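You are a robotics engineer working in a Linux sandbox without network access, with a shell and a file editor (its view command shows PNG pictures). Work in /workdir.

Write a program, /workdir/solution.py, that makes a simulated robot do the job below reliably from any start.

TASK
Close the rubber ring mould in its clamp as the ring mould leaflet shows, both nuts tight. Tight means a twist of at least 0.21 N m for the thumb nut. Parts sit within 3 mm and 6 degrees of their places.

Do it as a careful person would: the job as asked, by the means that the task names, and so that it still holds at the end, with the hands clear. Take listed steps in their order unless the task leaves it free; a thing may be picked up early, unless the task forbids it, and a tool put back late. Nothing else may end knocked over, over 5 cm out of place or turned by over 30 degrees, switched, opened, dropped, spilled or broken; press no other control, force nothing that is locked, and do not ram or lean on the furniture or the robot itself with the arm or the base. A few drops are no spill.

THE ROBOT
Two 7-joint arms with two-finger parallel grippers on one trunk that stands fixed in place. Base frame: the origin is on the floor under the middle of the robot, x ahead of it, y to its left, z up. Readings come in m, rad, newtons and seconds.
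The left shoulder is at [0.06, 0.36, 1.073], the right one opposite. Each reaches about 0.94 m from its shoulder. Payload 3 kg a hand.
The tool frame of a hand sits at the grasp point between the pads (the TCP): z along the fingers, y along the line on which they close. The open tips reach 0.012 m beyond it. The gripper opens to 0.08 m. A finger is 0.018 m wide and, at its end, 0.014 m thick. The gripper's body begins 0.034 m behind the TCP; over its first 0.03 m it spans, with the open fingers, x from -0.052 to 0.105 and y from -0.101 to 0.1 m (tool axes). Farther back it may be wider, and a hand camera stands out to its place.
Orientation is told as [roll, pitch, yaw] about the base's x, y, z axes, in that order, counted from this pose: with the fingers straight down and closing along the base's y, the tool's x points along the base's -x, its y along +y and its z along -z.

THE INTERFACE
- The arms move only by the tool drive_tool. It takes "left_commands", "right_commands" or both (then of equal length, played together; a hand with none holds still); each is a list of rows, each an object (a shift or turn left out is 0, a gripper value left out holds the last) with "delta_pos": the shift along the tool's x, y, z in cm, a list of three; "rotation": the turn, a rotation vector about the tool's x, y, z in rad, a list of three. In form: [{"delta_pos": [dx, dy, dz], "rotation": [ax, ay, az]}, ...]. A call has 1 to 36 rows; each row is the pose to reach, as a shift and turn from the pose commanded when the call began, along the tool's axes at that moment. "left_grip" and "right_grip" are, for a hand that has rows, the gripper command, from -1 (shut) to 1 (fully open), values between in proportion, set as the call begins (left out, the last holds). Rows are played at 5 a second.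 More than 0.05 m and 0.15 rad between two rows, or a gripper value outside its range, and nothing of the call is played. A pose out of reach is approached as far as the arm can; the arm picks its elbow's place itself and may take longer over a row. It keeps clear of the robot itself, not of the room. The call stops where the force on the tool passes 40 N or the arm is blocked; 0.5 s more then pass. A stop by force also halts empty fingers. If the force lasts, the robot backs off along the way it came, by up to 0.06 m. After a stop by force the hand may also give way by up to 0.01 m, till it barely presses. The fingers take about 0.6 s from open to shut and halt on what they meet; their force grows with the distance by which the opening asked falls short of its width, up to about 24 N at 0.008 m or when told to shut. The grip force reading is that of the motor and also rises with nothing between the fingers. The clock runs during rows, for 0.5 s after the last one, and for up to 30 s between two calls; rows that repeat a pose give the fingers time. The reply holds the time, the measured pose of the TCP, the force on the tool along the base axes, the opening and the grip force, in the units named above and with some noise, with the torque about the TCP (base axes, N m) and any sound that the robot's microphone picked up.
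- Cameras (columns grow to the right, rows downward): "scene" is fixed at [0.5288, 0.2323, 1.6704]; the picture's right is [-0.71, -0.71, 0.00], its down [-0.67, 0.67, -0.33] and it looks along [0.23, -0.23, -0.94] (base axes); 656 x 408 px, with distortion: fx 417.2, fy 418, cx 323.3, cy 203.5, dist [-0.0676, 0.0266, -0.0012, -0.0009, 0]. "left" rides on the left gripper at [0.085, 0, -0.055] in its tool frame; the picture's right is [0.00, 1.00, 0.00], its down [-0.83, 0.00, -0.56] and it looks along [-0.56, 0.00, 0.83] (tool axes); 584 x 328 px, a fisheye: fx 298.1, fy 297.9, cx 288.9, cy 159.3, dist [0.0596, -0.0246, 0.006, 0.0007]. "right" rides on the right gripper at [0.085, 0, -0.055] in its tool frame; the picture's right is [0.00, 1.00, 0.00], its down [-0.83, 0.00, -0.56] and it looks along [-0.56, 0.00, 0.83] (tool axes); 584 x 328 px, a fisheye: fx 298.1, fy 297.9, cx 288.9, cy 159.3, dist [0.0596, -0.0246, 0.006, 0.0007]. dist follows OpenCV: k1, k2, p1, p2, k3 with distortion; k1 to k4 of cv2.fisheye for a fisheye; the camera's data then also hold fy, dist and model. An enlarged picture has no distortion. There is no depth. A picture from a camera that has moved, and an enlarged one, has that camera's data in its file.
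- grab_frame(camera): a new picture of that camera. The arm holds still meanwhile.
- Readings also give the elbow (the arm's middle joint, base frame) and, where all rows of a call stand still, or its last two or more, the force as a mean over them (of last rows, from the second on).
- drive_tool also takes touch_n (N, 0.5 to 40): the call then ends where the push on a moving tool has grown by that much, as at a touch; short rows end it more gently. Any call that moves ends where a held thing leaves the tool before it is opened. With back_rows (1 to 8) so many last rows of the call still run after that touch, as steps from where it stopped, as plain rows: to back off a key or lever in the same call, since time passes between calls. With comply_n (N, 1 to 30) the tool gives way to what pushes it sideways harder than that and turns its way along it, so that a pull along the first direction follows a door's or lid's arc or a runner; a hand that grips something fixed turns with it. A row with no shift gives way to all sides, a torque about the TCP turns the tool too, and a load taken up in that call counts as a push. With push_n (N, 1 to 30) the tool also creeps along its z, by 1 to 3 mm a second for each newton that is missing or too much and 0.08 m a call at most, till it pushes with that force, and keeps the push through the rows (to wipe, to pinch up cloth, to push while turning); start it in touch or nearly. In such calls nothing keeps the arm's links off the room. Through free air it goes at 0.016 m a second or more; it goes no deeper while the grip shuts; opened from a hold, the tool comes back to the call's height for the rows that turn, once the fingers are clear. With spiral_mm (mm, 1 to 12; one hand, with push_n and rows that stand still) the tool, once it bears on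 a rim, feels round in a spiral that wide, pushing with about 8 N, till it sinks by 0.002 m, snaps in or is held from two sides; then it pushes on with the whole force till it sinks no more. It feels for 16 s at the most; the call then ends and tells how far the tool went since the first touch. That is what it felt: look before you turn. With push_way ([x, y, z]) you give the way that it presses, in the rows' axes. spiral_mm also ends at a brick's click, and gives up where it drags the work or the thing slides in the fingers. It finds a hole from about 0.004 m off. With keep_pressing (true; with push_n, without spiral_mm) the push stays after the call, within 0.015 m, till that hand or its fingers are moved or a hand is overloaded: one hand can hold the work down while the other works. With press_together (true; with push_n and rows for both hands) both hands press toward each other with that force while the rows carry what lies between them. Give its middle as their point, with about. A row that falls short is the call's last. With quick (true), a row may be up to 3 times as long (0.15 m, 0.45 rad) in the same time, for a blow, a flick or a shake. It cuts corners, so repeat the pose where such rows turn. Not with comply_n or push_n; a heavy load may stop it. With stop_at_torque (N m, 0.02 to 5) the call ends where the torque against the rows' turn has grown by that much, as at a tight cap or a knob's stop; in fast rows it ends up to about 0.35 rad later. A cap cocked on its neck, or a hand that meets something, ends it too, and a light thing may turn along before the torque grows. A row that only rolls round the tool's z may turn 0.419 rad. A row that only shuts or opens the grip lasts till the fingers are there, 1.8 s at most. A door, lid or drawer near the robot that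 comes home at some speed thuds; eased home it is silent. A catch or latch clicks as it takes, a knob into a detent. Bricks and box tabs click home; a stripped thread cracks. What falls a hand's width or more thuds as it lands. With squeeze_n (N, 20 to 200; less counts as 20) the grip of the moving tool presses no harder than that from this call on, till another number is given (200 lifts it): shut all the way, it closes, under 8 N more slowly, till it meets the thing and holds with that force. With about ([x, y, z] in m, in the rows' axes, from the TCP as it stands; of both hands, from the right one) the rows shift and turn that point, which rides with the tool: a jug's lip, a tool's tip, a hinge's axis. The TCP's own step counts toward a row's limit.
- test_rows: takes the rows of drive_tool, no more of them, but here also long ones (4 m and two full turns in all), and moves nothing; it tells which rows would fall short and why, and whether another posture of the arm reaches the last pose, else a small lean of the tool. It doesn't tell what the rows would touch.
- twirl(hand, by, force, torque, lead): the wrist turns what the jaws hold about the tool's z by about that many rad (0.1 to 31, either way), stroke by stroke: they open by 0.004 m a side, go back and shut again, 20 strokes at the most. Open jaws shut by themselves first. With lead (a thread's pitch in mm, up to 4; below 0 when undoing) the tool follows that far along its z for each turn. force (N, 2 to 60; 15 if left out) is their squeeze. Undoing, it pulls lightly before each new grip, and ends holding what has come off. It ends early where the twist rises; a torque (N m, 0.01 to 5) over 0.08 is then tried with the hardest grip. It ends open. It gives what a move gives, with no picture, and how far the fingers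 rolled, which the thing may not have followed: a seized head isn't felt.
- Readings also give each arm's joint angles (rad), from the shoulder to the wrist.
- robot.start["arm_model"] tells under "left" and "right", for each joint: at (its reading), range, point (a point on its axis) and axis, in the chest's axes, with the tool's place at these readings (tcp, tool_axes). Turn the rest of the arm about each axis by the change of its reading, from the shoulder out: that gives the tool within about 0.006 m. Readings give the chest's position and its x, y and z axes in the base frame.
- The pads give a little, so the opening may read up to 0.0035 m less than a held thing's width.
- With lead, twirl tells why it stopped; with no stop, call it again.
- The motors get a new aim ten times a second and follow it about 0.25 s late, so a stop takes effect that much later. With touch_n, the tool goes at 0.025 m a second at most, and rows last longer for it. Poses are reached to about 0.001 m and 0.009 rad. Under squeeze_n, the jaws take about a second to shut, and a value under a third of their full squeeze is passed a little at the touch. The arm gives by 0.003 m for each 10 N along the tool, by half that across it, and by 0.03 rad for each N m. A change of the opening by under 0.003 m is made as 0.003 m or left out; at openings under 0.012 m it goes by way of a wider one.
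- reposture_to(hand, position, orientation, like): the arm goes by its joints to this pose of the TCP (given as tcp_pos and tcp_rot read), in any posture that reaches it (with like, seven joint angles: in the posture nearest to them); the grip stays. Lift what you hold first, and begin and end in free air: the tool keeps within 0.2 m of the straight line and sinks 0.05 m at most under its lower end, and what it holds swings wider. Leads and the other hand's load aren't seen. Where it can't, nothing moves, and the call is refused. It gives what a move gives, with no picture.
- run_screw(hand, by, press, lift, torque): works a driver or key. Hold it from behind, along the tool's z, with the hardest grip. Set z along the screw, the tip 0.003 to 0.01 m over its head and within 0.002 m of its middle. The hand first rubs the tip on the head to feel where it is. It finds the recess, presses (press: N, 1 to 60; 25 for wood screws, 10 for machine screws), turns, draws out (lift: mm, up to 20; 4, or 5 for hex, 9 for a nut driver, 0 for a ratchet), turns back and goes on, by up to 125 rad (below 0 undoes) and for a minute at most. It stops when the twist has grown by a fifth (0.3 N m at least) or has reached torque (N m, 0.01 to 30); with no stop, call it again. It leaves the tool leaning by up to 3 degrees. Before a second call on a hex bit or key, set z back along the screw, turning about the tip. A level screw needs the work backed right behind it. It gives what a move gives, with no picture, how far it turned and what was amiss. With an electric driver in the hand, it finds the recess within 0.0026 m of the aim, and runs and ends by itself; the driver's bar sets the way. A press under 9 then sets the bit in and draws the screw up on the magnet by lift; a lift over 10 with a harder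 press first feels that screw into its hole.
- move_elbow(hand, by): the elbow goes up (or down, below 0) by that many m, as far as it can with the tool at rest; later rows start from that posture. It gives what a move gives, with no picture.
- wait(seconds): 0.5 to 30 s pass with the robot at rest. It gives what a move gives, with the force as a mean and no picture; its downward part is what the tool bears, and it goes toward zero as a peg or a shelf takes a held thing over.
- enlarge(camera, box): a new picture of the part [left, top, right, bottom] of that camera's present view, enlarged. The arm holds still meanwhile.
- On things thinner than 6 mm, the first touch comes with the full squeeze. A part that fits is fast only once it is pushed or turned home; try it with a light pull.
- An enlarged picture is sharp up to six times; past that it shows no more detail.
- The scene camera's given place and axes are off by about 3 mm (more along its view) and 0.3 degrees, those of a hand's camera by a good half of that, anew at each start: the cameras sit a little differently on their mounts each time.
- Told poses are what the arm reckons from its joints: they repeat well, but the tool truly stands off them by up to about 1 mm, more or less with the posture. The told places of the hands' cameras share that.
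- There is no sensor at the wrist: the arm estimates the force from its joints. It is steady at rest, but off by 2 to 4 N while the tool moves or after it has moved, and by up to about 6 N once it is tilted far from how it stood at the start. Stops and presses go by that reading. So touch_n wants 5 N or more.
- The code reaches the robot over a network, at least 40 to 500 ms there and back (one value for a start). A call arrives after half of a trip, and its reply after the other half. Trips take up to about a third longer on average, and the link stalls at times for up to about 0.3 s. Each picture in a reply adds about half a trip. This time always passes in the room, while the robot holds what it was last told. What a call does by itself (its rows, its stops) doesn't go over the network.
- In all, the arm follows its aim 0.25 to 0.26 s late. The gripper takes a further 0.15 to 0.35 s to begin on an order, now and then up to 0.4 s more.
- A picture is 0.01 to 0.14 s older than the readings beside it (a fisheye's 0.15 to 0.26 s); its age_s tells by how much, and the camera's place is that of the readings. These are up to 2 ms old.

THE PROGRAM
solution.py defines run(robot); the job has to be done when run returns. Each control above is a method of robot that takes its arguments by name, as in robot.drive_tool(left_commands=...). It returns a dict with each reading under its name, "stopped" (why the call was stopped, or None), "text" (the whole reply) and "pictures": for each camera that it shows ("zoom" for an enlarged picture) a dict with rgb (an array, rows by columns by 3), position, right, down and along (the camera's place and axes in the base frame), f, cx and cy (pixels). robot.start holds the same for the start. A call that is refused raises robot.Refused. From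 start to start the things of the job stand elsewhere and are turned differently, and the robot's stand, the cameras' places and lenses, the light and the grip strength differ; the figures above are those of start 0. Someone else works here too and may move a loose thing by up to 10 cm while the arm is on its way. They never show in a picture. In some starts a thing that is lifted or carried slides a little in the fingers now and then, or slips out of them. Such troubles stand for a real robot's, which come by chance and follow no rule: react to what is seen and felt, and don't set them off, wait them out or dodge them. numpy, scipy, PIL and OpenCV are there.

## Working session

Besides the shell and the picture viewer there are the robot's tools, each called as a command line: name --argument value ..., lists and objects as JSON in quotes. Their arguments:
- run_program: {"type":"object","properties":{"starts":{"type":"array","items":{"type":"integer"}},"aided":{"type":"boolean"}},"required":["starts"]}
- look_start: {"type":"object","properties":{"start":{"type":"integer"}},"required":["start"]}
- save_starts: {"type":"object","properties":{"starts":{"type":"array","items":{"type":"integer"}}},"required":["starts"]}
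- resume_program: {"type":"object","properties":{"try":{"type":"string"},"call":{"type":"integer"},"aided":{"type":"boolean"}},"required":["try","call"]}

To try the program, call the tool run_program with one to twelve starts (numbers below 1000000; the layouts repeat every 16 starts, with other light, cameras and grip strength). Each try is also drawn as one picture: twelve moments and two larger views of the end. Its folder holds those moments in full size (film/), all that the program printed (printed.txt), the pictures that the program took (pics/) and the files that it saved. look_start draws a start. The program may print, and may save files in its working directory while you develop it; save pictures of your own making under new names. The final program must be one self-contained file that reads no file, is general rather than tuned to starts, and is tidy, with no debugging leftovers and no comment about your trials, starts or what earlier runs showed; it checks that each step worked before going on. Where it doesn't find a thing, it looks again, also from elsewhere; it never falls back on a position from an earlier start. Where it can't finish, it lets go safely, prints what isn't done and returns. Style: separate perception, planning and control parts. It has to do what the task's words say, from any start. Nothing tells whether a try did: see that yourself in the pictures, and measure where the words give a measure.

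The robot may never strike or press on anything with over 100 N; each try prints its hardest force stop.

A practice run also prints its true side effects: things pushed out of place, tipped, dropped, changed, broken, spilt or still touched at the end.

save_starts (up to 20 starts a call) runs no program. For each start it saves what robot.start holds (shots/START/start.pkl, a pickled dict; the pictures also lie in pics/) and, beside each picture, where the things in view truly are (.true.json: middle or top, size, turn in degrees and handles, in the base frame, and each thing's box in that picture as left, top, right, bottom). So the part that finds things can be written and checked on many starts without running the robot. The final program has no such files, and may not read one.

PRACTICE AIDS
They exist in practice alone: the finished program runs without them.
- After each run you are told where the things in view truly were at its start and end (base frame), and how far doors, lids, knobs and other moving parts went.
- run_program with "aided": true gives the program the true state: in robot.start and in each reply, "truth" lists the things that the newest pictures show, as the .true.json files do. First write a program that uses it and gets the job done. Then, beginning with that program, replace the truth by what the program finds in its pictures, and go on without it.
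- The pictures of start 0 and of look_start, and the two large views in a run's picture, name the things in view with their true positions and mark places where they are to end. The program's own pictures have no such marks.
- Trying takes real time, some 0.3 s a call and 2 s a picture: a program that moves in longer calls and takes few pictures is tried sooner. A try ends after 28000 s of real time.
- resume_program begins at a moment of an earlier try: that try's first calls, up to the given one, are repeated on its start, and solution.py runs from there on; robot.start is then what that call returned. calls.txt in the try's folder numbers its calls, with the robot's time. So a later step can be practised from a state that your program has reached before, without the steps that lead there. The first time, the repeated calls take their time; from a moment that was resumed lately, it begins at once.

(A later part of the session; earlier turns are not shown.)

```bash
cd /workdir && cat src/60_job.py
```

```text
class Job:
    """Carries the steps out, looking before and checking after each."""

    TROUBLES_ALLOWED, MOVES_ALLOWED = 14, 24
    STAND_OFF, SAFE_HEIGHT = 5 * MM, STUD_TOP + 15 * MM
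    SEATED, NUT_PLAY, FIRM_PUSH = 2.8 * MM, 0.7 * MM, 30.0
    RUNNING_TORQUE, SNUG_TORQUE, LEAST_TORQUE, FULL_TORQUE = 0.08, 0.2, 0.32, 0.45
    REST_POSTURE = (-0.41, -0.5, 0.0, 2.5, 0.0, 1.1, -0.41)
    SIDE_STEPS = ((0, 0), (0.9, 0), (-0.9, 0), (0, 1.3), (0, -1.3), (1.8, 0), (-1.8, 0))

    def __init__(self, robot):
        self.hands = {side: Hand(robot, side) for side in ("right", "left")}
        self.scene = Scene()
        self.planner = Planner(self.scene, {side: hand.reach for side, hand in self.hands.items()})
        self.working_side = self.picked_at = None
        self.calibrated = self.label_known = self.nuts_tight = False

    def terrain(self):
        return Terrain(self.scene)

    def park(self, hand):
        shoulder = hand.reach.shoulder
        rest = make_pose(shoulder + (0.32, 0.14 * np.sign(shoulder[1]), 0.0), FINGERS_DOWN)
        if hand.is_at(rest, 0.02):
            return
        try:
            self.fly(hand, rest)
        except FellShort:
            hand.rise(rest[2, 3] - hand.pose[2, 3])
        if hand.pose[2, 3] > rest[2, 3] - 0.12:
            hand.straighten(rest, self.REST_POSTURE)
        if not hand.is_at(rest, 0.02):
            raise FellShort(f"the {hand.side} arm does not get out of the way")

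    def fly(self, hand, goal):
        if self.scene.clutter is None:
            hand.follow(hand.path_to(goal, 0.042), grip=1.0)
        else:
            hand.travel(goal, self.terrain(), FULL_OPENING)

    def take_hand(self, side):
        for other in self.hands.values():
            if other.side != side:
                self.park(other)
        self.working_side = side
        return self.hands[side]

    # ---- looking ----

    def survey(self):
        """Look the table over with both hands, and again from elsewhere if something is not found."""
        views = []
        for hand in self.hands.values():
            if self.working_side:
                self.park(hand)
        for round_number in range(len(Viewpoints.SURVEY_ROUNDS)):
            for side in self.hands:
                hand = self.take_hand(side)
                for tool in hand.viewpoints.survey(round_number, hand.reach.shoulder[2] + 0.097):
                    self.fly(hand, tool)
                    views.append(hand.look())
            missing = self.scene.survey(views)
            if not missing:
                return
        if self.scene.clamp in missing:
            raise Lost("the clamp was not found")

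    def touch_table(self):
        """Feel how high the table is."""
        side, tool = self.planner.bare_spot()
        hand = self.take_hand(side)
        hand.travel(raised(tool, 24 * MM), self.terrain(), 0.02)
        touched = hand.feel_down(hand.pose, 48 * MM)
        self.scene.set_table(hand.pose[2, 3] - FINGER_TIP)
        hand.rise(HOVER)
        if not touched:
            raise Lost("the table is not as high as it looked")

    def calibrate(self, hand):
        """Find how the camera sits on the hand from views all round one part."""
        scene, terrain = self.scene, self.terrain()
        rounds = {thing: hand.viewpoints.all_round(thing.position, terrain) for thing in (scene.pink, scene.yellow, scene.plate)
                  if thing in scene.loose and thing.stands}
        thing = max(rounds, key=lambda thing: len(rounds[thing]) + 2 * min(hand.reach.slack(thing.pose @ grip_pose(PINK, 0)), 0.15), default=None)
        if thing is None or len(rounds[thing]) < 3:
            return
        self.take_hand(hand.side)
        hand.mount_error, views = np.eye(4), []
        for tool in rounds[thing]:
            self.fly(hand, tool)
            views.append(hand.look(corners_of((thing.shape.solids, thing.pose))))
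        others = scene.bodies_near(thing.position, [thing])
        resting = flat_pose(*thing.position[:2], scene.table, yaw_of(thing.pose))
        fits = [fit_mount(views, thing.shape, resting @ flat_pose(yaw=turn), others) for turn in look_alike_turns(thing.shape)]
        error, pose, support = max(fits, key=lambda fit: fit[2])
        if support < CLEAR_SUPPORT or np.linalg.norm(error[:3, 3]) > 7 * MM:
            raise Lost(f"the views of the {thing.name} do not agree")
        hand.mount_error = error
        thing.pose = flat_pose(*pose[:2, 3], scene.table, yaw_of(pose))

    def calibrate_cameras(self):
        self.touch_table()
        for hand in sorted(self.hands.values(), key=lambda hand: hand.side != self.working_side):
            self.calibrate(hand)
        self.calibrated = True

    def bring_camera(self, target, normal=None):
        """Take the better placed camera to look at the target from the side of the normal; returns its hand, or None."""
        terrain = self.terrain()
        tools = {side: tool for side, hand in self.hands.items() if (tool := hand.viewpoints.facing(target, normal, terrain)) is not None}
        if not tools:
            return None
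        side = max(tools, key=lambda side: self.hands[side].reach.slack(tools[side]) + 0.05 * (side == self.working_side))
        hand = self.take_hand(side)
        self.fly(hand, tools[side])
        return hand

    def look_at_stack(self, hand):
        view = hand.look(corners_of(*[(thing.shape.solids, thing.pose) for thing in self.scene.stack]))
        if not self.scene.update_stack(view):
            raise Lost("the clamp is not where it was")
        return view

    def look_for_brass(self, spot, suspect):
        """Look closely at a spot of the table; returns whether a brass part was found there."""
        hand = self.bring_camera(spot)
        surroundings = corners_of(([block(0.11, 0.11, 0.0, BUSH.height)], flat_pose(*spot[:2], self.scene.table)))
        return hand is not None and self.scene.identify(hand.look(surroundings), spot, suspect)

    def look_closer(self):
        """Look where the survey cannot tell: in the place of the next part, and at toppled brass on the table."""
        scene = self.scene
        thing, place = next((step for step in assembly_steps(scene) if step[0] not in scene.mounted), (None, None))
        if thing and self.label_known and (hand := self.bring_camera(place.pose[:3, 3])):
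            sighted = thing.pose
            if not scene.find_in_place(thing, place, self.look_at_stack(hand)):
                thing.pose = sighted
        for spot in scene.brass_spots:
            for suspect in [part for part in scene.missing if part.shape.is_round][:1]:
                self.look_for_brass(spot, suspect)

    def read_label(self):
        """Turn the clamp's frame so that the sprue comes to lie at the side with the label."""
        clamp, shares = self.scene.clamp, {}
        for side in (-1, 1):
            plain = any(share is not None and abs(share - 0.5) > 0.42 for share in shares.values())
            if not plain and (hand := self.bring_camera(transform(clamp.pose, (0, side * 0.03, 6 * MM)), side * clamp.pose[:3, 1])):
                shares[side] = self.scene.label_share(self.look_at_stack(hand), side)
        if all(share is None for share in shares.values()):
            raise Lost("neither long side of the clamp could be seen")
        front, back = (0.55 if shares.get(side) is None else shares[side] for side in (-1, 1))
        if back > front:
            clamp.pose = clamp.pose @ flat_pose(yaw=np.pi)
        self.label_known = True

    def look_before_touching(self, hand, thing, tool, opening):
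        """Hover over the tool pose and find the thing again; returns the tool pose to suit."""
        before, margin = thing.pose, 13 * MM if thing.shape.is_round else 4 * MM
        hand.travel(raised(tool, HOVER + (0.035 if thing is self.scene.clamp else 0.0)), self.terrain(), opening)
        if thing is self.scene.clamp:
            self.look_at_stack(hand)
        elif not self.scene.update_loose(thing, hand.look(corners_of((thing.shape.padded(margin), before)))):
            raise Lost(f"the {thing.name} is not where it was")
        if thing.pose is None or not is_near(thing.pose, before, 10 * MM, 0.3):
            raise Outdated(f"the {thing.name} lies otherwise than was planned for")
        return thing.pose @ inverse(before) @ tool

    # ---- handling ----

    def come_down(self, hand, thing, tool):
        """Lower the fingers beside the thing, feeling for anything in the way."""
        height = max(thing.shape.height - (TIP_HEIGHTS[thing.shape] if thing.stands else 0.0), 6 * MM) + self.STAND_OFF
        if hand.feel_down(raised(tool, height), height) and hand.pose[2, 3] - tool[2, 3] > 2 * MM:
            raise Lost(f"the fingers came down on something at the {thing.name}")

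    def drag(self, drag):
        hand, thing = self.take_hand(drag.side), drag.thing
        self.come_down(hand, thing, self.look_before_touching(hand, thing, drag.start, drag.opening))
        stroke = drag.shift + FINGER_GAP * unit(drag.shift)
        hand.follow(hand.path_to(shifted(hand.pose, stroke), 6 * MM))
        hand.follow([shifted(hand.pose, -FINGER_GAP * unit(drag.shift))])
        hand.rise(HOVER)
        thing.pose = shifted(thing.pose, drag.shift)

    def pick(self, hand, move):
        thing = move.thing
        self.come_down(hand, thing, self.look_before_touching(hand, thing, thing.pose @ move.grip, opening_for(move.shape)))
        load_pose = inverse(move.grip)
        load_pose[[0, 2], 3] = (inverse(hand.pose) @ thing.pose)[[0, 2], 3]
        hand.grip(move.shape, load_pose)
        self.scene.held, self.picked_at = thing, hand.pose

    def over(self, hand, place, height):
        """The tool's pose at which its load is so high above the place."""
        return raised(place.pose, height) @ inverse(hand.load_pose)

    def measure_load(self, hand, place):
        """Measure in one picture how the load sits in the fingers and where its place is."""
        solids = hand.load.padded(4 * MM)
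        view = hand.look(corners_of((solids, hand.pose @ hand.load_pose), (solids, place.pose)))
        if not hand.refit_load(view, self.scene.bodies_near(place.pose[:3, 3])):
            raise Trouble(f"the {hand.load.name} has shifted in the fingers")
        if place.host and self.scene.mounted:
            self.scene.update_stack(view, IN_STACK, 2 * MM)

    def line_up(self, hand, place):
        """Bring the load above where it enters its place, with a look at the clamp on the way."""
        hand.rise(15 * MM)
        if place.host:
            terrain = self.terrain()
            hand.travel(hand.viewpoints.of_stack(self.scene, self.over(hand, place, 0.0), terrain, hand.skin, hand.blockers), terrain)
            self.look_at_stack(hand)
        hand.travel(self.over(hand, place, place.entry + 15 * MM), self.terrain())
        if place.host or not hand.load.is_round:
            self.measure_load(hand, place)

    def gap_left(self, hand, place):
        return hand.load.gap_under(hand.pose @ hand.load_pose, place.pose)

    def is_home(self, hand, place):
        self.measure_load(hand, place)
        return self.gap_left(hand, place) < max(self.SEATED, place.push_fit)

    def pressed_home(self, hand, place, force, **options):
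        hand.press(force, **options)
        return self.is_home(hand, place)

    def push_home(self, hand, place):
        """Lower the load into its place; where it catches, feel round for the way in or try a little to the side."""
        height = place.entry + self.STAND_OFF
        for shift in self.SIDE_STEPS:
            aside = replace(place, offset=place.offset @ flat_pose(*np.multiply(shift, MM)))
            hand.feel_down(self.over(hand, aside, height), height + (-1 * MM if place.loose else 4 * MM))
            if place.host is None or (place.loose and self.is_home(hand, place)) or self.pressed_home(hand, place, 12.0):
                return
            if not hand.load.soft and self.pressed_home(hand, place, 14.0, spiral_mm=3):
                return
            if self.gap_left(hand, place) < place.entry - 1.2 * MM and self.pressed_home(hand, place, 22.0, wiggle=hand.load.soft):
                return
            hand.rise(height + 6 * MM - self.gap_left(hand, place))
        raise Trouble(f"the {hand.load.name} does not go home")

    def press_from_above(self, hand, thing, place):
        """Push a part that stands in its seat fully home with the shut fingertips."""
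        tool = pressing_pose(hand.pose[:3, :3], transform(place.pose, UP * thing.shape.height))
        hand.open_to(0.0)
        hand.feel_down(raised(tool, place.push_fit + 3 * MM), place.push_fit + 16 * MM, self.FIRM_PUSH, 1 * MM)
        hand.press(self.FIRM_PUSH, wiggle=True)
        hand.rise(HOVER)

    def let_go(self, hand, move, pose):
        hand.open_to(opening_for(move.shape))
        self.scene.put(move.thing, pose)
        self.scene.held = None
        hand.rise(HOVER)

    def slide(self, move):
        """Slide the clamp along the table; it may lag behind the fingers, so all is looked over afterwards."""
        hand, clamp = self.take_hand(move.side), move.thing
        self.pick(hand, move)
        grip, hand.load = inverse(clamp.pose) @ hand.pose, None
        try:
            hand.follow([pose @ grip for pose in sweep(clamp.pose, move.place.pose)])
        finally:
            self.let_go(hand, move, levelled(hand.pose @ inverse(grip)))
        self.take_stock()

    def carry_out(self, move):
        hand, thing, place = self.take_hand(move.side), move.thing, move.place
        self.pick(hand, move)
        self.line_up(hand, place)
        self.push_home(hand, place)
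        self.let_go(hand, move, place.pose)
        if place.push_fit:
            self.press_from_above(hand, thing, place)
        if place.host:
            self.check_in_place(hand, thing, place)
        elif thing.shape.is_round and not self.look_for_brass(thing.position, thing):
            raise Lost(f"the {thing.name} is not where it was put down")

    def check_in_place(self, hand, thing, place):
        """Make sure that a part has stayed in its place, if need be from a second viewpoint."""
        if not self.scene.find_in_place(thing, place, self.look_at_stack(hand)):
            hand = self.bring_camera(place.pose[:3, 3]) or hand
            if not self.scene.find_in_place(thing, place, self.look_at_stack(hand)):
                raise Lost(f"the {thing.name} has not stayed in its place")

    # ---- the nuts ----

    def look_at_nut(self, nut):
        """Hover over a nut on its stud and measure it; returns the hand that is to turn it."""
        side, tool = self.planner.nut_grip(nut, self.working_side)
        hand = self.take_hand(side)
        hand.travel(raised(tool, HOVER), self.terrain(), NUT.width + 4 * FINGER_GAP)
        if not self.scene.update_nut(nut, self.look_at_stack(hand)):
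            self.scene.mounted.remove(nut)
            raise Lost("a nut is not on its stud")
        return hand

    def turn_nut(self, hand, nut, travel, torque):
        """Turn the nut down by the travel at the most; returns whether the twist rose to the torque."""
        yaw = yaw_of(nut.pose) + np.pi / 12
        yaw += np.round(wrapped(yaw_of(hand.pose @ make_pose(axes=FINGERS_DOWN)) - yaw) / NUT.period) * NUT.period
        self.come_down(hand, nut, flat_pose(*nut.position) @ grip_pose(NUT, yaw))
        height = hand.pose[2, 3]
        rose = hand.twirl(2 * np.pi * travel / THREAD_PITCH, torque)
        nut.pose = raised(nut.pose, min(max(hand.pose[2, 3] - height, -self.scene.play_under(nut)), 0.0))
        hand.rise(HOVER)
        return rose

    def run_down(self, nut):
        """Run the nut down to just above the plate, which it would tip if it bore on it alone; returns the hand over it."""
        for _ in range(4):
            hand = self.look_at_nut(nut)
            if self.scene.play_under(nut) < 2 * self.NUT_PLAY:
                return hand
            self.turn_nut(hand, nut, self.scene.play_under(nut) - self.NUT_PLAY, self.RUNNING_TORQUE)
        raise Trouble("a nut does not run down")

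    def tighten(self, nut, torque):
        """Turn the nut until its twist reaches the torque or, where the fingers slip first, one that is still ample."""
        for asked in (torque, *[self.LEAST_TORQUE] * 3):
            hand = self.look_at_nut(nut)
            if self.turn_nut(hand, nut, max(self.scene.play_under(nut), 0.0) + self.NUT_PLAY, min(asked, torque)):
                return
        raise Trouble("a nut does not come tight")

    def fasten(self):
        """Run both nuts down, then tighten them by turns so that the plate stays level."""
        first, second = self.scene.nuts
        self.run_down(second)
        hand = self.run_down(first)
        self.turn_nut(hand, first, self.scene.play_under(first) + 0.2 * MM, self.RUNNING_TORQUE)
        self.tighten(second, self.SNUG_TORQUE)
        for nut in (first, second) * 2:
            self.tighten(nut, self.FULL_TORQUE)
        self.look_at_nut(first)
        if max(map(self.scene.play_under, self.scene.nuts)) > self.NUT_PLAY:
            raise Trouble("a nut has jammed above the plate")
        self.nuts_tight = True

    # ---- the whole job ----

    def rise_clear(self, hand):
        hand.rise(max(self.scene.table + self.SAFE_HEIGHT + FINGER_TIP - hand.pose[2, 3], 0.0) + (30 * MM if hand.load else 5 * MM))

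    def put_back(self, hand):
        """Take the load back to where it was picked up, high enough to pass over anything."""
        self.rise_clear(hand)
        hand.travel(raised(self.picked_at, HOVER + 25 * MM), self.terrain())
        hand.feel_down(hand.pose, HOVER + 35 * MM)

    def get_clear(self, put_back=True):
        """Put down what is held, and lift the open hands above all things."""
        for hand in self.hands.values():
            if hand.load and put_back:
                self.put_back(hand)
            if hand.load or (self.scene.table and hand.pose[2, 3] < self.scene.table + self.SAFE_HEIGHT + FINGER_TIP):
                hand.open_to(min(hand.opening + 2 * FINGER_GAP, FULL_OPENING))
                self.rise_clear(hand)
        self.scene.held = None

    def take_stock(self):
        self.get_clear()
        self.survey()
        if not self.calibrated:
            self.calibrate_cameras()
        self.look_closer()

    def make_move(self, move):
        tools = move.tools
        try:
            (self.drag if isinstance(move, Drag) else self.slide if move.slides else self.carry_out)(move)
        except Outdated as change:
            print(f"Planning anew: {change}.")
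        except Trouble:
            self.planner.note_failure(move.side, tools)
            raise

    def assemble(self):
        for _ in range(self.MOVES_ALLOWED):
            if all(nut in self.scene.mounted for nut in self.scene.nuts) and not self.nuts_tight:
                self.fasten()
            if not self.left_to_do():
                return
            move = self.planner.clamp_move()
            if move is None and not self.label_known:
                self.read_label()
            self.make_move(move or self.planner.next_move())

    def withdraw(self):
        """Leave the table with empty hands."""
        for _ in range(3):
            with self.surviving():
                self.get_clear()
                for hand in self.hands.values():
                    self.park(hand)
                return
        for hand in self.hands.values():
            if hand.load:
                with self.surviving():
                    hand.feel_down(hand.pose, hand.pose[2, 3] - self.scene.table)
                    self.get_clear(put_back=False)

    @contextmanager
    def surviving(self):
        """Whatever goes wrong inside is reported, and the program goes on so as to get the hands clear."""
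        try:
            yield
        except Exception as trouble:
            print(f"Set back: {trouble}.")

    def left_to_do(self):
        steps = [f"the {part.name} is not in its place" for part in self.scene.parts if part not in self.scene.mounted]
        return steps + ([] if self.nuts_tight else ["the nuts are not tight"])

    def run(self):
        for _ in range(self.TROUBLES_ALLOWED):
            if self.left_to_do():
                with self.surviving():
                    self.take_stock()
                    self.assemble()
        self.withdraw()
        print(f"Not done: {'; '.join(self.left_to_do())}." if self.left_to_do() else "The mould is closed and both nuts are tight.")


def run(robot):
    Job(robot).run()
```

View /workdir/runs/036_start85/film.png

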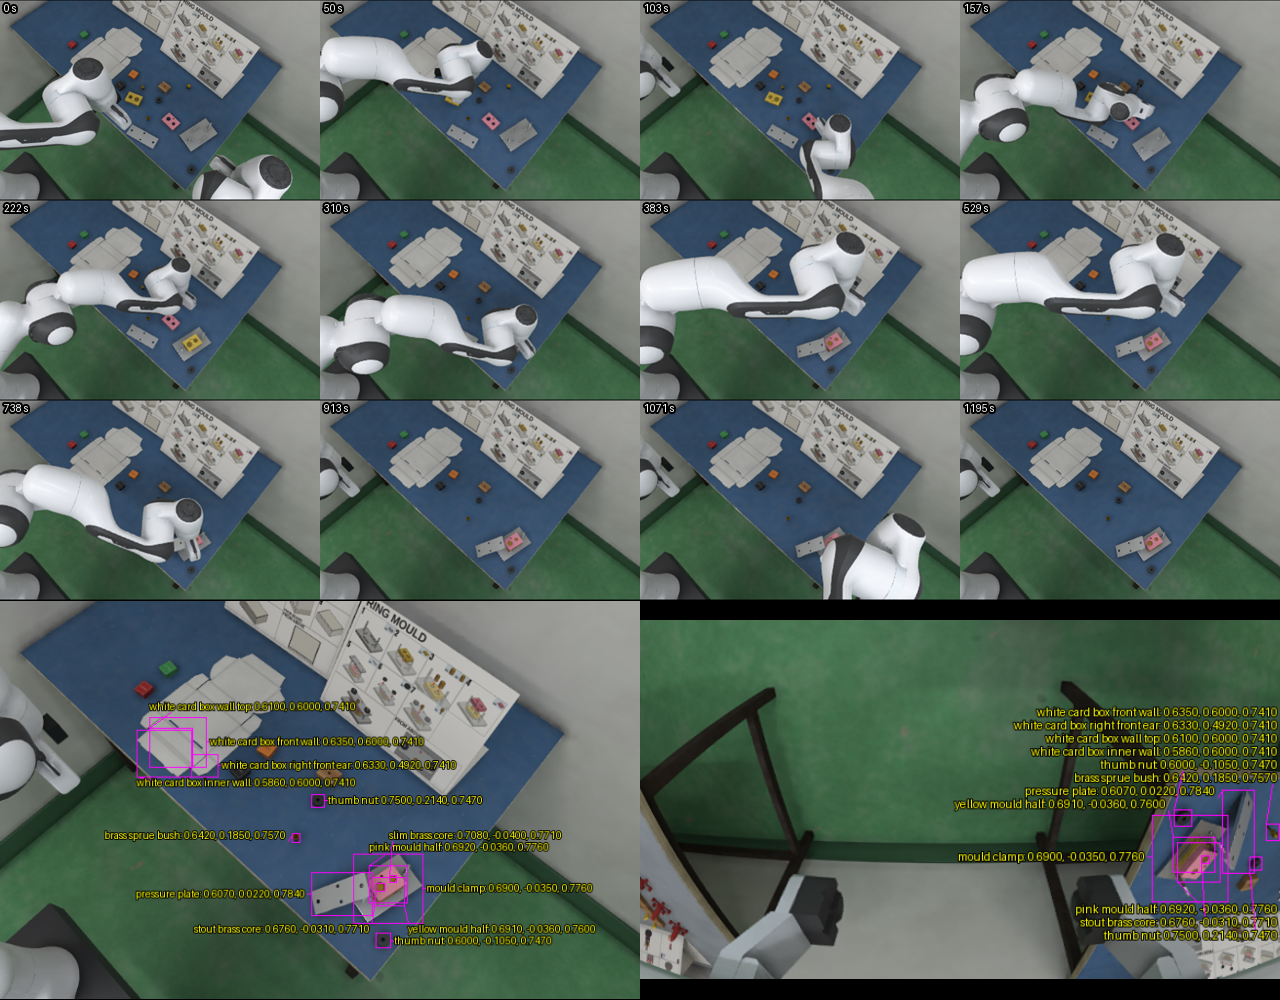

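View /workdir/runs/036_start87/film.png

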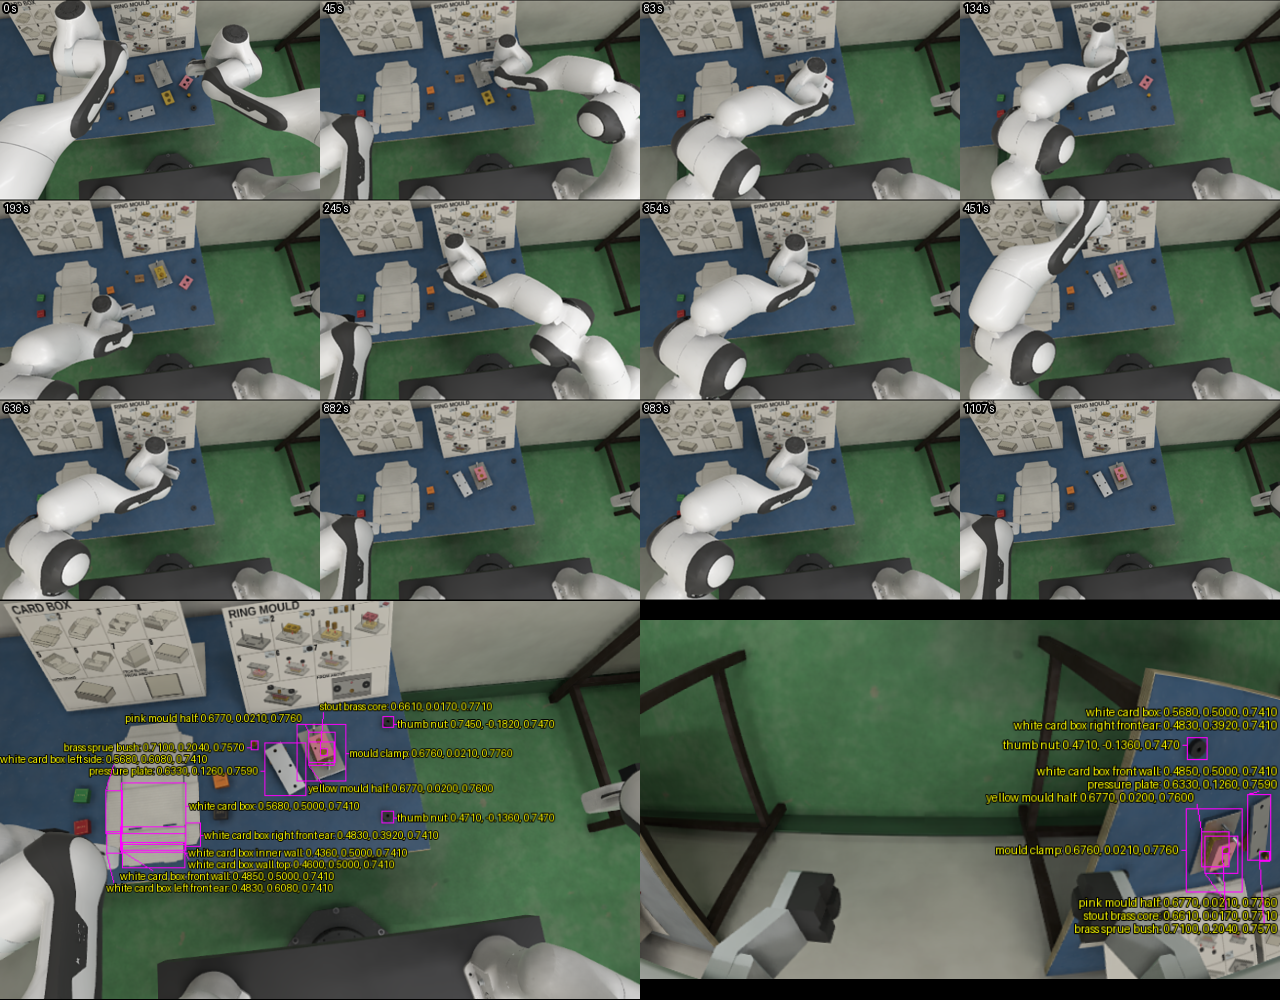

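```bash
cd /workdir && cat lg.sh ev.sh fv.py resume.py dev_hook.py dl.py; ls runs/036_start85/pics | head -100
```

```text
#!/bin/bash
# usage: lg.sh run from-call [to-call]
awk -v a=$2 -v b=${3:-9999} '$1+0>=a && $1+0<=b && $1 ~ /^[0-9]+$/ || /Trouble|Lost|Error/' runs/$1/log.txt | sed "s/drive_tool //;s/ mould half//;s/'//g;s/  */ /g" | cut -c1-${W:-200}
#!/bin/bash
# usage: ev.sh run [from] [to]
W=400 ./lg.sh $1 ${2:-0} ${3:-9999} | sed -E "s/stops so far: [0-9]+, the hardest at [0-9]+ N//" | grep -E "carry_out|IDENT|TABLE|repost|PRINT|NUT|twirl|spiral|drag|Error|survey -> \[[a-z]" | sed -E 's/hand: (right|left), //;s/, lead: 1.25//;s/F=[^|]*//;s/\(press, \[[^]]*\], /(/;s/\(thumb, \[([^,]*),[^]]*\], /(\1 /g;s/the twist at the wrist rose to the torque asked for/ROSE/;s/np.float64//;s/fingers rolled//;s/ n=0//' | cut -c1-${W:-150}
import sys,pickle,cv2,numpy as np,glob
from mont import mont
def pic(e,raw=False):
    im=cv2.imdecode(e['jpg'],1).copy()
    if not raw:
        for p in e['px']: cv2.circle(im,(int(p[0]*8),int(p[1]*8)),8,(255,0,0),-1,cv2.LINE_AA,3)
    cv2.putText(im,f"{e['n']} {e['name']} {e['s']:.2f}",(5,18),0,.6,(255,255,255),2);return im
if __name__=='__main__':
    L=[]
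    for a in sys.argv[1:]:
        run,ns=a.split(':');F=pickle.load(open(glob.glob(f'runs/{run}*/fits.pkl')[0] if '_' not in run else f'runs/{run}/fits.pkl','rb'))
        for n in ns.split(','):
            raw=n.endswith('r');n=n.rstrip('r');n,k=(n.split('.')+['0'])[:2]
            L.append(pic([e for e in F if e['n']==int(n)][int(k)],raw))
    mont(L,'v/a.png',min(3,len(L)),1 if len(L)<7 else .8)
import sys,pickle,zlib,base64,glob
run,n=sys.argv[1],int(sys.argv[2])
S=pickle.loads(zlib.decompress(open(f'/workdir/runs/{run}/states.z','rb').read()));print(sorted(S))
if isinstance(S[n],bytes): S[n]=pickle.loads(zlib.decompress(S[n]))
src=''.join(open(f).read() for f in sorted(glob.glob('/workdir/src/*.py')))+open('/workdir/dev_hook.py').read()
src+="\nRESUME=%r\n"%base64.b64encode(zlib.compress(pickle.dumps((n,S[n])))).decode()
for f in sys.argv[3:]: src+=open(f).read()
open('/workdir/solution.py','w').write(src)


# ---------------- dev ----------------
import zlib, pickle, traceback, time, json
np.set_printoptions(precision=1, suppress=True, linewidth=200)
TN={'yellow mould half':'yellow mould half','pink mould half':'pink mould half','pressure plate':'pressure plate','clamp':'mould clamp','slim core':'slim brass core','stout core':'stout brass core','sprue bush':'brass sprue bush','thumb nut':'thumb nut'}
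class Spy:
    def __init__(s,robot):
        s.r=robot;s.start=robot.start;s.Refused=robot.Refused;s.n=0;s.truth=robot.start.get('truth');s.t=0;s.log=open('log.txt','w')
    def __getattr__(s,name):
        f=getattr(s.r,name)
        def call(**k):
            r=f(**k);s.n+=1
            if r.get('truth'): s.truth=r['truth']
            s.t=r.get('time',s.t)
            if name!='enlarge':
                side=k.get('hand') or ('left' if 'left_commands' in k else 'right')
                opt={a:(round(b,2) if isinstance(b,float) else b) for a,b in k.items() if 'commands' not in a and a!='push_way'}
                g=lambda n:np.array(r.get(f'{side}_{n}',0))
                tail=' '.join(l for l in r['text'].split('\n') if not l.startswith(('left_','right_','chest','time','stops so far')) and 'joints allow' not in l)[:400].replace('the force on the tool changed by as much as was asked','TOUCH').split('; the commanded pose now')[0]
                s.say(f"  {name} {side[0]} n={len(k.get(side+'_commands',[]))} {opt} p={g('tcp_pos')*1e3} F={g('contact_force')} Mz={g('moment')[2] if g('moment').size>1 else 0:.2f} w={g('gripper_width')*1e3:.1f}/{g('grip_force'):.0f} j3={g('joint angles')[2]:.2f} j7={g('joint angles')[6]:.2f} ez={g('elbow')[2]:.2f} | {tail}")
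            return r
        return call
    def say(s,x): s.log.write(f'{s.n:3d} {s.t:5.0f} {x}\n');s.log.flush()
def terr(spy,shape,pose):
    c=[t for t in (spy.truth or []) if t['name']==TN[shape.name]]
    if not c: return ''
    mid=transform(pose,UP*(0.036 if shape.name=='clamp' else shape.height/2))
    t=min(c,key=lambda t:np.linalg.norm(np.array(t['centre'])-mid))
    return f"err={(mid-t['centre'])*1e3} {np.degrees(wrapped(yaw_of(pose)-np.radians(t['yaw']),2*np.pi if shape.name=='clamp' else shape.period)) if shape.period else 0:.1f}"
VIEWS=[];LAST=[None,None]
def install(spy):
    global fit_pose
    _fit=fit_pose
    def fit(views,shape,pose,leeway,others=(),*a,**k):
        p,s=_fit(views,shape,pose,leeway,others,*a,**k)
        if not QUIET: 
            spy.say(f"    fit {shape.name} v{len(views)} sup={s:.2f} d={pose_difference(p,pose)[:3]*1e3} r={np.degrees(pose_difference(p,pose)[3:])} {terr(spy,shape,p)}")
            v=views[-1]
            if LAST[0]!=spy.n: LAST[:]=spy.n,cv2.imencode('.jpg',v.rgb,[1,88])[1]
            VIEWS.append((spy.n,dict(n=spy.n,jpg=LAST[1],f=v.focal,c=v.centre,camera=v.camera,name=shape.name,p0=pose,p=p,s=s,
                px=v.project(transform(p,visible_edges(v,shape,p,others)[:,:3])).astype(np.float32)),shape,pose,p,s))
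        return p,s
    fit_pose=fit
    def wrap(cls,name,quiet=False,show=lambda *a:''):
        f=getattr(cls,name)
        def g(self,*a,**k):
            if quiet: QUIET.append(1)
            else: spy.say(f'{name} {show(*a)}')
            try: r=f(self,*a,**k)
            finally:
                if quiet: QUIET.pop()
            if quiet: spy.say(f'{name} -> {[t.name for t in r] if isinstance(r,list) else r}')
            return r
        setattr(cls,name,g)
    wrap(Scene,'survey',True);wrap(Scene,'label_share',True);wrap(Job,'calibrate',True)
    _ml=Job.measure_load
    def ml(self,hand,place):
        b=hand.pose@hand.load_pose;_ml(self,hand,place);a=hand.pose@hand.load_pose
        spy.say(f'    MEAS slid={pose_difference(a,b)[:3]*1e3} off={pose_difference(a,place.pose)[:3]*1e3} r={np.degrees(pose_difference(a,place.pose)[3:])}')
    Job.measure_load=ml
    _fp=Scene.find_in_place
    def fp(self,thing,place,view):
        k=len(VIEWS);r=_fp(self,thing,place,view)
        spy.say(f"    INPLACE {thing.name} {r} mounted={thing in self.mounted} {[(round((v[4][2,3]-place.pose[2,3])*1e3,1),round(v[5],2)) for v in VIEWS[k:k+4]]}");return r
    Scene.find_in_place=fp
    _id=Scene.identify
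    def idf(self,view,spot,suspect):
        QUIET.append(1);r=_id(self,view,spot,suspect);QUIET.pop()
        spy.say(f"    IDENT {suspect.name} {r} {[(t.name,t.position*1e3,round(np.degrees(lean_of(t.pose))),terr(spy,t.shape,t.pose)) for t in self.loose if t.shape.is_round and t.pose is not None]}");return r
    Scene.identify=idf
    _st=Scene.set_table
    def st(self,z): spy.say(f'    TABLE {self.table*1e3:.1f} -> {z*1e3:.1f}');_st(self,z)
    Scene.set_table=st
    _sv=Job.surviving
    @contextmanager
    def sv(self):
        with _sv(self):
            try: yield
            except Trouble: raise
            except Exception:
                spy.say(traceback.format_exc());print('UNEXPECTED');raise
    Job.surviving=sv
    _fm=fit_mount
    def fm(*a):
        r=_fm(*a);spy.say(f'    MOUNT {r[0][:3,3]*1e3} {np.degrees(rotation_vector(r[0]))*10} z={r[1][2,3]*1e3:.1f} sup={r[2]:.2f}');return r
    globals()['fit_mount']=fm
    _un=Scene.update_nut
    def un(self,nut,view):
        QUIET.append(1);ok=_un(self,nut,view);QUIET.pop()
        p,s=fit_pose([view],NUT,nut.pose,ON_STUD,self.bodies_near(nut.position,[nut]))
        spy.say(f"    NUT ok={ok} play={self.play_under(nut)*1e3:.2f} {[(t['name'][:5],t['foot_top_z'],t['tilt'],t['yaw']) for t in (spy.truth or []) if ('nut' in t['name'] or 'plate' in t['name']) and t['centre'][2]>.78]}")
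        return ok
    Scene.update_nut=un
    wrap(Job,'carry_out',show=lambda m:f"{m.thing.name} {m.side} cost={m.cost:.1f} host={m.place.host and m.place.host.name} tilt={[round(np.pi-lean_of(t),2) for t in m.tools]}")
    for n in('drag','slide','press_from_above','line_up','push_home','let_go','read_label','run_down','fasten','put_back','tighten','withdraw'):
        if hasattr(Job,n): wrap(Job,n,show=lambda *a:' '.join(str(x) for x in a if isinstance(x,Exception)))
QUIET=[]
def dump():
    pickle.dump([v[1] for v in VIEWS],open('fits.pkl','wb'))
STATES={};RESUME=None
def things(job): return [job.scene.clamp]+job.scene.parts
def checkpoint(job,spy,start):
    sc=job.scene;T=things(job)
    STATES[spy.n]=zlib.compress(pickle.dumps(dict(poses=[t.pose for t in T],mounted=[T.index(t) for t in sc.mounted],table=sc.table,clutter=sc.clutter.astype(np.float16),bare=np.packbits(sc.bare),
        mounts={s:h.mount_error for s,h in job.hands.items()},flags={k:v for k,v in vars(job).items() if isinstance(v,(bool,str,int,float))},start=start)),1)
def restore(job,st,spy):
    sc=job.scene;T=things(job)
    for t,p in zip(T,st['poses']): t.pose=p
    sc.mounted=[T[i] for i in st['mounted']];sc.table=st['table'];sc.clutter=st['clutter'].astype(np.float32)
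    sc.bare=np.unpackbits(st['bare']).reshape(Grid.SHAPE)>0
    for s,h in job.hands.items(): h.mount_error=st['mounts'][s];h.reading=spy.r.start
    vars(job).update(st['flags']);job.calibrated=True
def run(robot):
    global print
    import zlib,base64
    spy=Spy(robot);install(spy)
    _print=print
    def print(*a):
        spy.say('PRINT '+' '.join(map(str,a)));_print(spy.n,*a)
    if RESUME:
        spy.n,st=pickle.loads(zlib.decompress(base64.b64decode(RESUME)));start=st['start']
        spy.start=dict(start,pictures={s:dict(p,rgb=np.zeros((328,584,3),np.uint8)) for s,p in start['pictures'].items()})
    else:
        start={k:v for k,v in robot.start.items() if k not in('truth','pictures')}
        start['pictures']={s:{k:v for k,v in robot.start['pictures'][s].items() if k!='rgb'} for s in('left','right')}
    job=Job(spy)
    for name in('carry_out','slide','fasten','drag','run_down','tighten'):
        def w(name=name,f=getattr(Job,name,None)):
            def g(self,*a,**k):
                checkpoint(self,spy,start);return f(self,*a,**k)
            return g
        if hasattr(Job,name): setattr(Job,name,w())
    try:
        if RESUME:
            restore(job,st,spy)
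            _s=Job.survey;_g=Job.get_clear
            def skip(self): Job.survey=_s;Job.get_clear=_g
            Job.survey=skip;Job.get_clear=lambda self:None
        if 'experiment' in globals(): experiment(job,spy)
        else: job.run()
    except BaseException as e:
        spy.say(traceback.format_exc());print('EXC',repr(e))
        if job.scene.clutter is not None: checkpoint(job,spy,start)
    dump();open('states.z','wb').write(zlib.compress(pickle.dumps(STATES),1))
import pickle,sys,glob,json,time
for f in sorted(glob.glob('/workdir/src/[0-4]*.py')): exec(compile(open(f).read(),f,'exec'))
from mont import mont
np.set_printoptions(precision=2,suppress=True,linewidth=170)
def cam(p):
    A=np.array([p['right'],p['down'],p['along']]).T; U,_,V=np.linalg.svd(A); return make_pose(p['position'],U@V)
def draw(v,sh,pose,oth=(),im=None,col=(255,0,0)):
    im=v.rgb.copy() if im is None else im;e=visible_edges(v,sh,pose,oth)
    for p in v.project(transform(pose,e[:,:3])): cv2.circle(im,(int(p[0]*8),int(p[1]*8)),7,col,-1,cv2.LINE_AA,3)
    return im
NAMES={'yellow mould half':YELLOW,'pink mould half':PINK,'pressure plate':PLATE,'mould clamp':CLAMP,'slim brass core':SLIM,'stout brass core':STOUT,'brass sprue bush':BUSH,'thumb nut':NUT}
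def truth(s):
    T={}
    for c in('scene','left','right'):
        for t in json.load(open(f'/workdir/shots/{s%16}/pics/000_{c}.true.json'))['things']: T[(t['name'],tuple(t['centre']))]=t
    return [(NAMES[t['name']],flat_pose(*t['centre'][:2],.74,np.radians(t['yaw']))) for t in T.values() if t['name'] in NAMES]

def survey_log(s):
    return pickle.load(open(glob.glob(f'/workdir/runs/00[89]_start{16+s}/log.pkl')[0],'rb'))[0]
def views_of(log): return [View(e['pic'],cam(e['pic']),[(hand_solids(e['width']),e['tool'])]) for e in log]
CAM_ON_TOOL=make_pose((0.085,0,-0.055),Rotation.from_matrix(np.array([[0,1,0],[-.829,0,-.559],[-.559,0,.829]]).T).as_matrix())
def run_views(run,width=0.08):
    out=[]
    for f in sorted(glob.glob(f'/workdir/runs/{run}/pics/*_zoom.png')):
        j=json.load(open(f[:-3]+'json'));j['rgb']=cv2.imread(f)[...,::-1]
        c=cam(j);out.append(View(j,c,[(hand_solids(width),c@inverse(CAM_ON_TOOL))]))
    return out
000_left.json
000_left.png
000_right.json
000_right.png
000_scene.json
000_scene.png
005_zoom.json
005_zoom.png
007_zoom.json
007_zoom.png
011_zoom.json
011_zoom.png
014_zoom.json
014_zoom.png
021_zoom.json
021_zoom.png
023_zoom.json
023_zoom.png
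026_zoom.json
026_zoom.png
028_zoom.json
028_zoom.png
031_zoom.json
031_zoom.png
035_zoom.json
035_zoom.png
037_zoom.json
037_zoom.png
040_zoom.json
040_zoom.png
042_zoom.json
042_zoom.png
046_zoom.json
046_zoom.png
061_zoom.json
061_zoom.png
063_zoom.json
063_zoom.png
067_zoom.json
067_zoom.png
069_zoom.json
069_zoom.png
072_zoom.json
072_zoom.png
074_zoom.json
074_zoom.png
089_zoom.json
089_zoom.png
091_zoom.json
091_zoom.png
098_zoom.json
098_zoom.png
100_zoom.json
100_zoom.png
105_zoom.json
105_zoom.png
112_zoom.json
112_zoom.png
118_zoom.json
118_zoom.png
123_zoom.json
123_zoom.png
125_zoom.json
125_zoom.png
132_zoom.json
132_zoom.png
134_zoom.json
134_zoom.png
139_zoom.json
139_zoom.png
141_zoom.json
141_zoom.png
146_zoom.json
146_zoom.png
148_zoom.json
148_zoom.png
155_zoom.json
155_zoom.png
157_zoom.json
157_zoom.png
161_zoom.json
161_zoom.png
167_zoom.json
167_zoom.png
169_zoom.json
169_zoom.png
176_zoom.json
176_zoom.png
178_zoom.json
178_zoom.png
182_zoom.json
182_zoom.png
184_zoom.json
184_zoom.png
189_zoom.json
189_zoom.png
192_zoom.json
192_zoom.png
202_zoom.json
202_zoom.png
```

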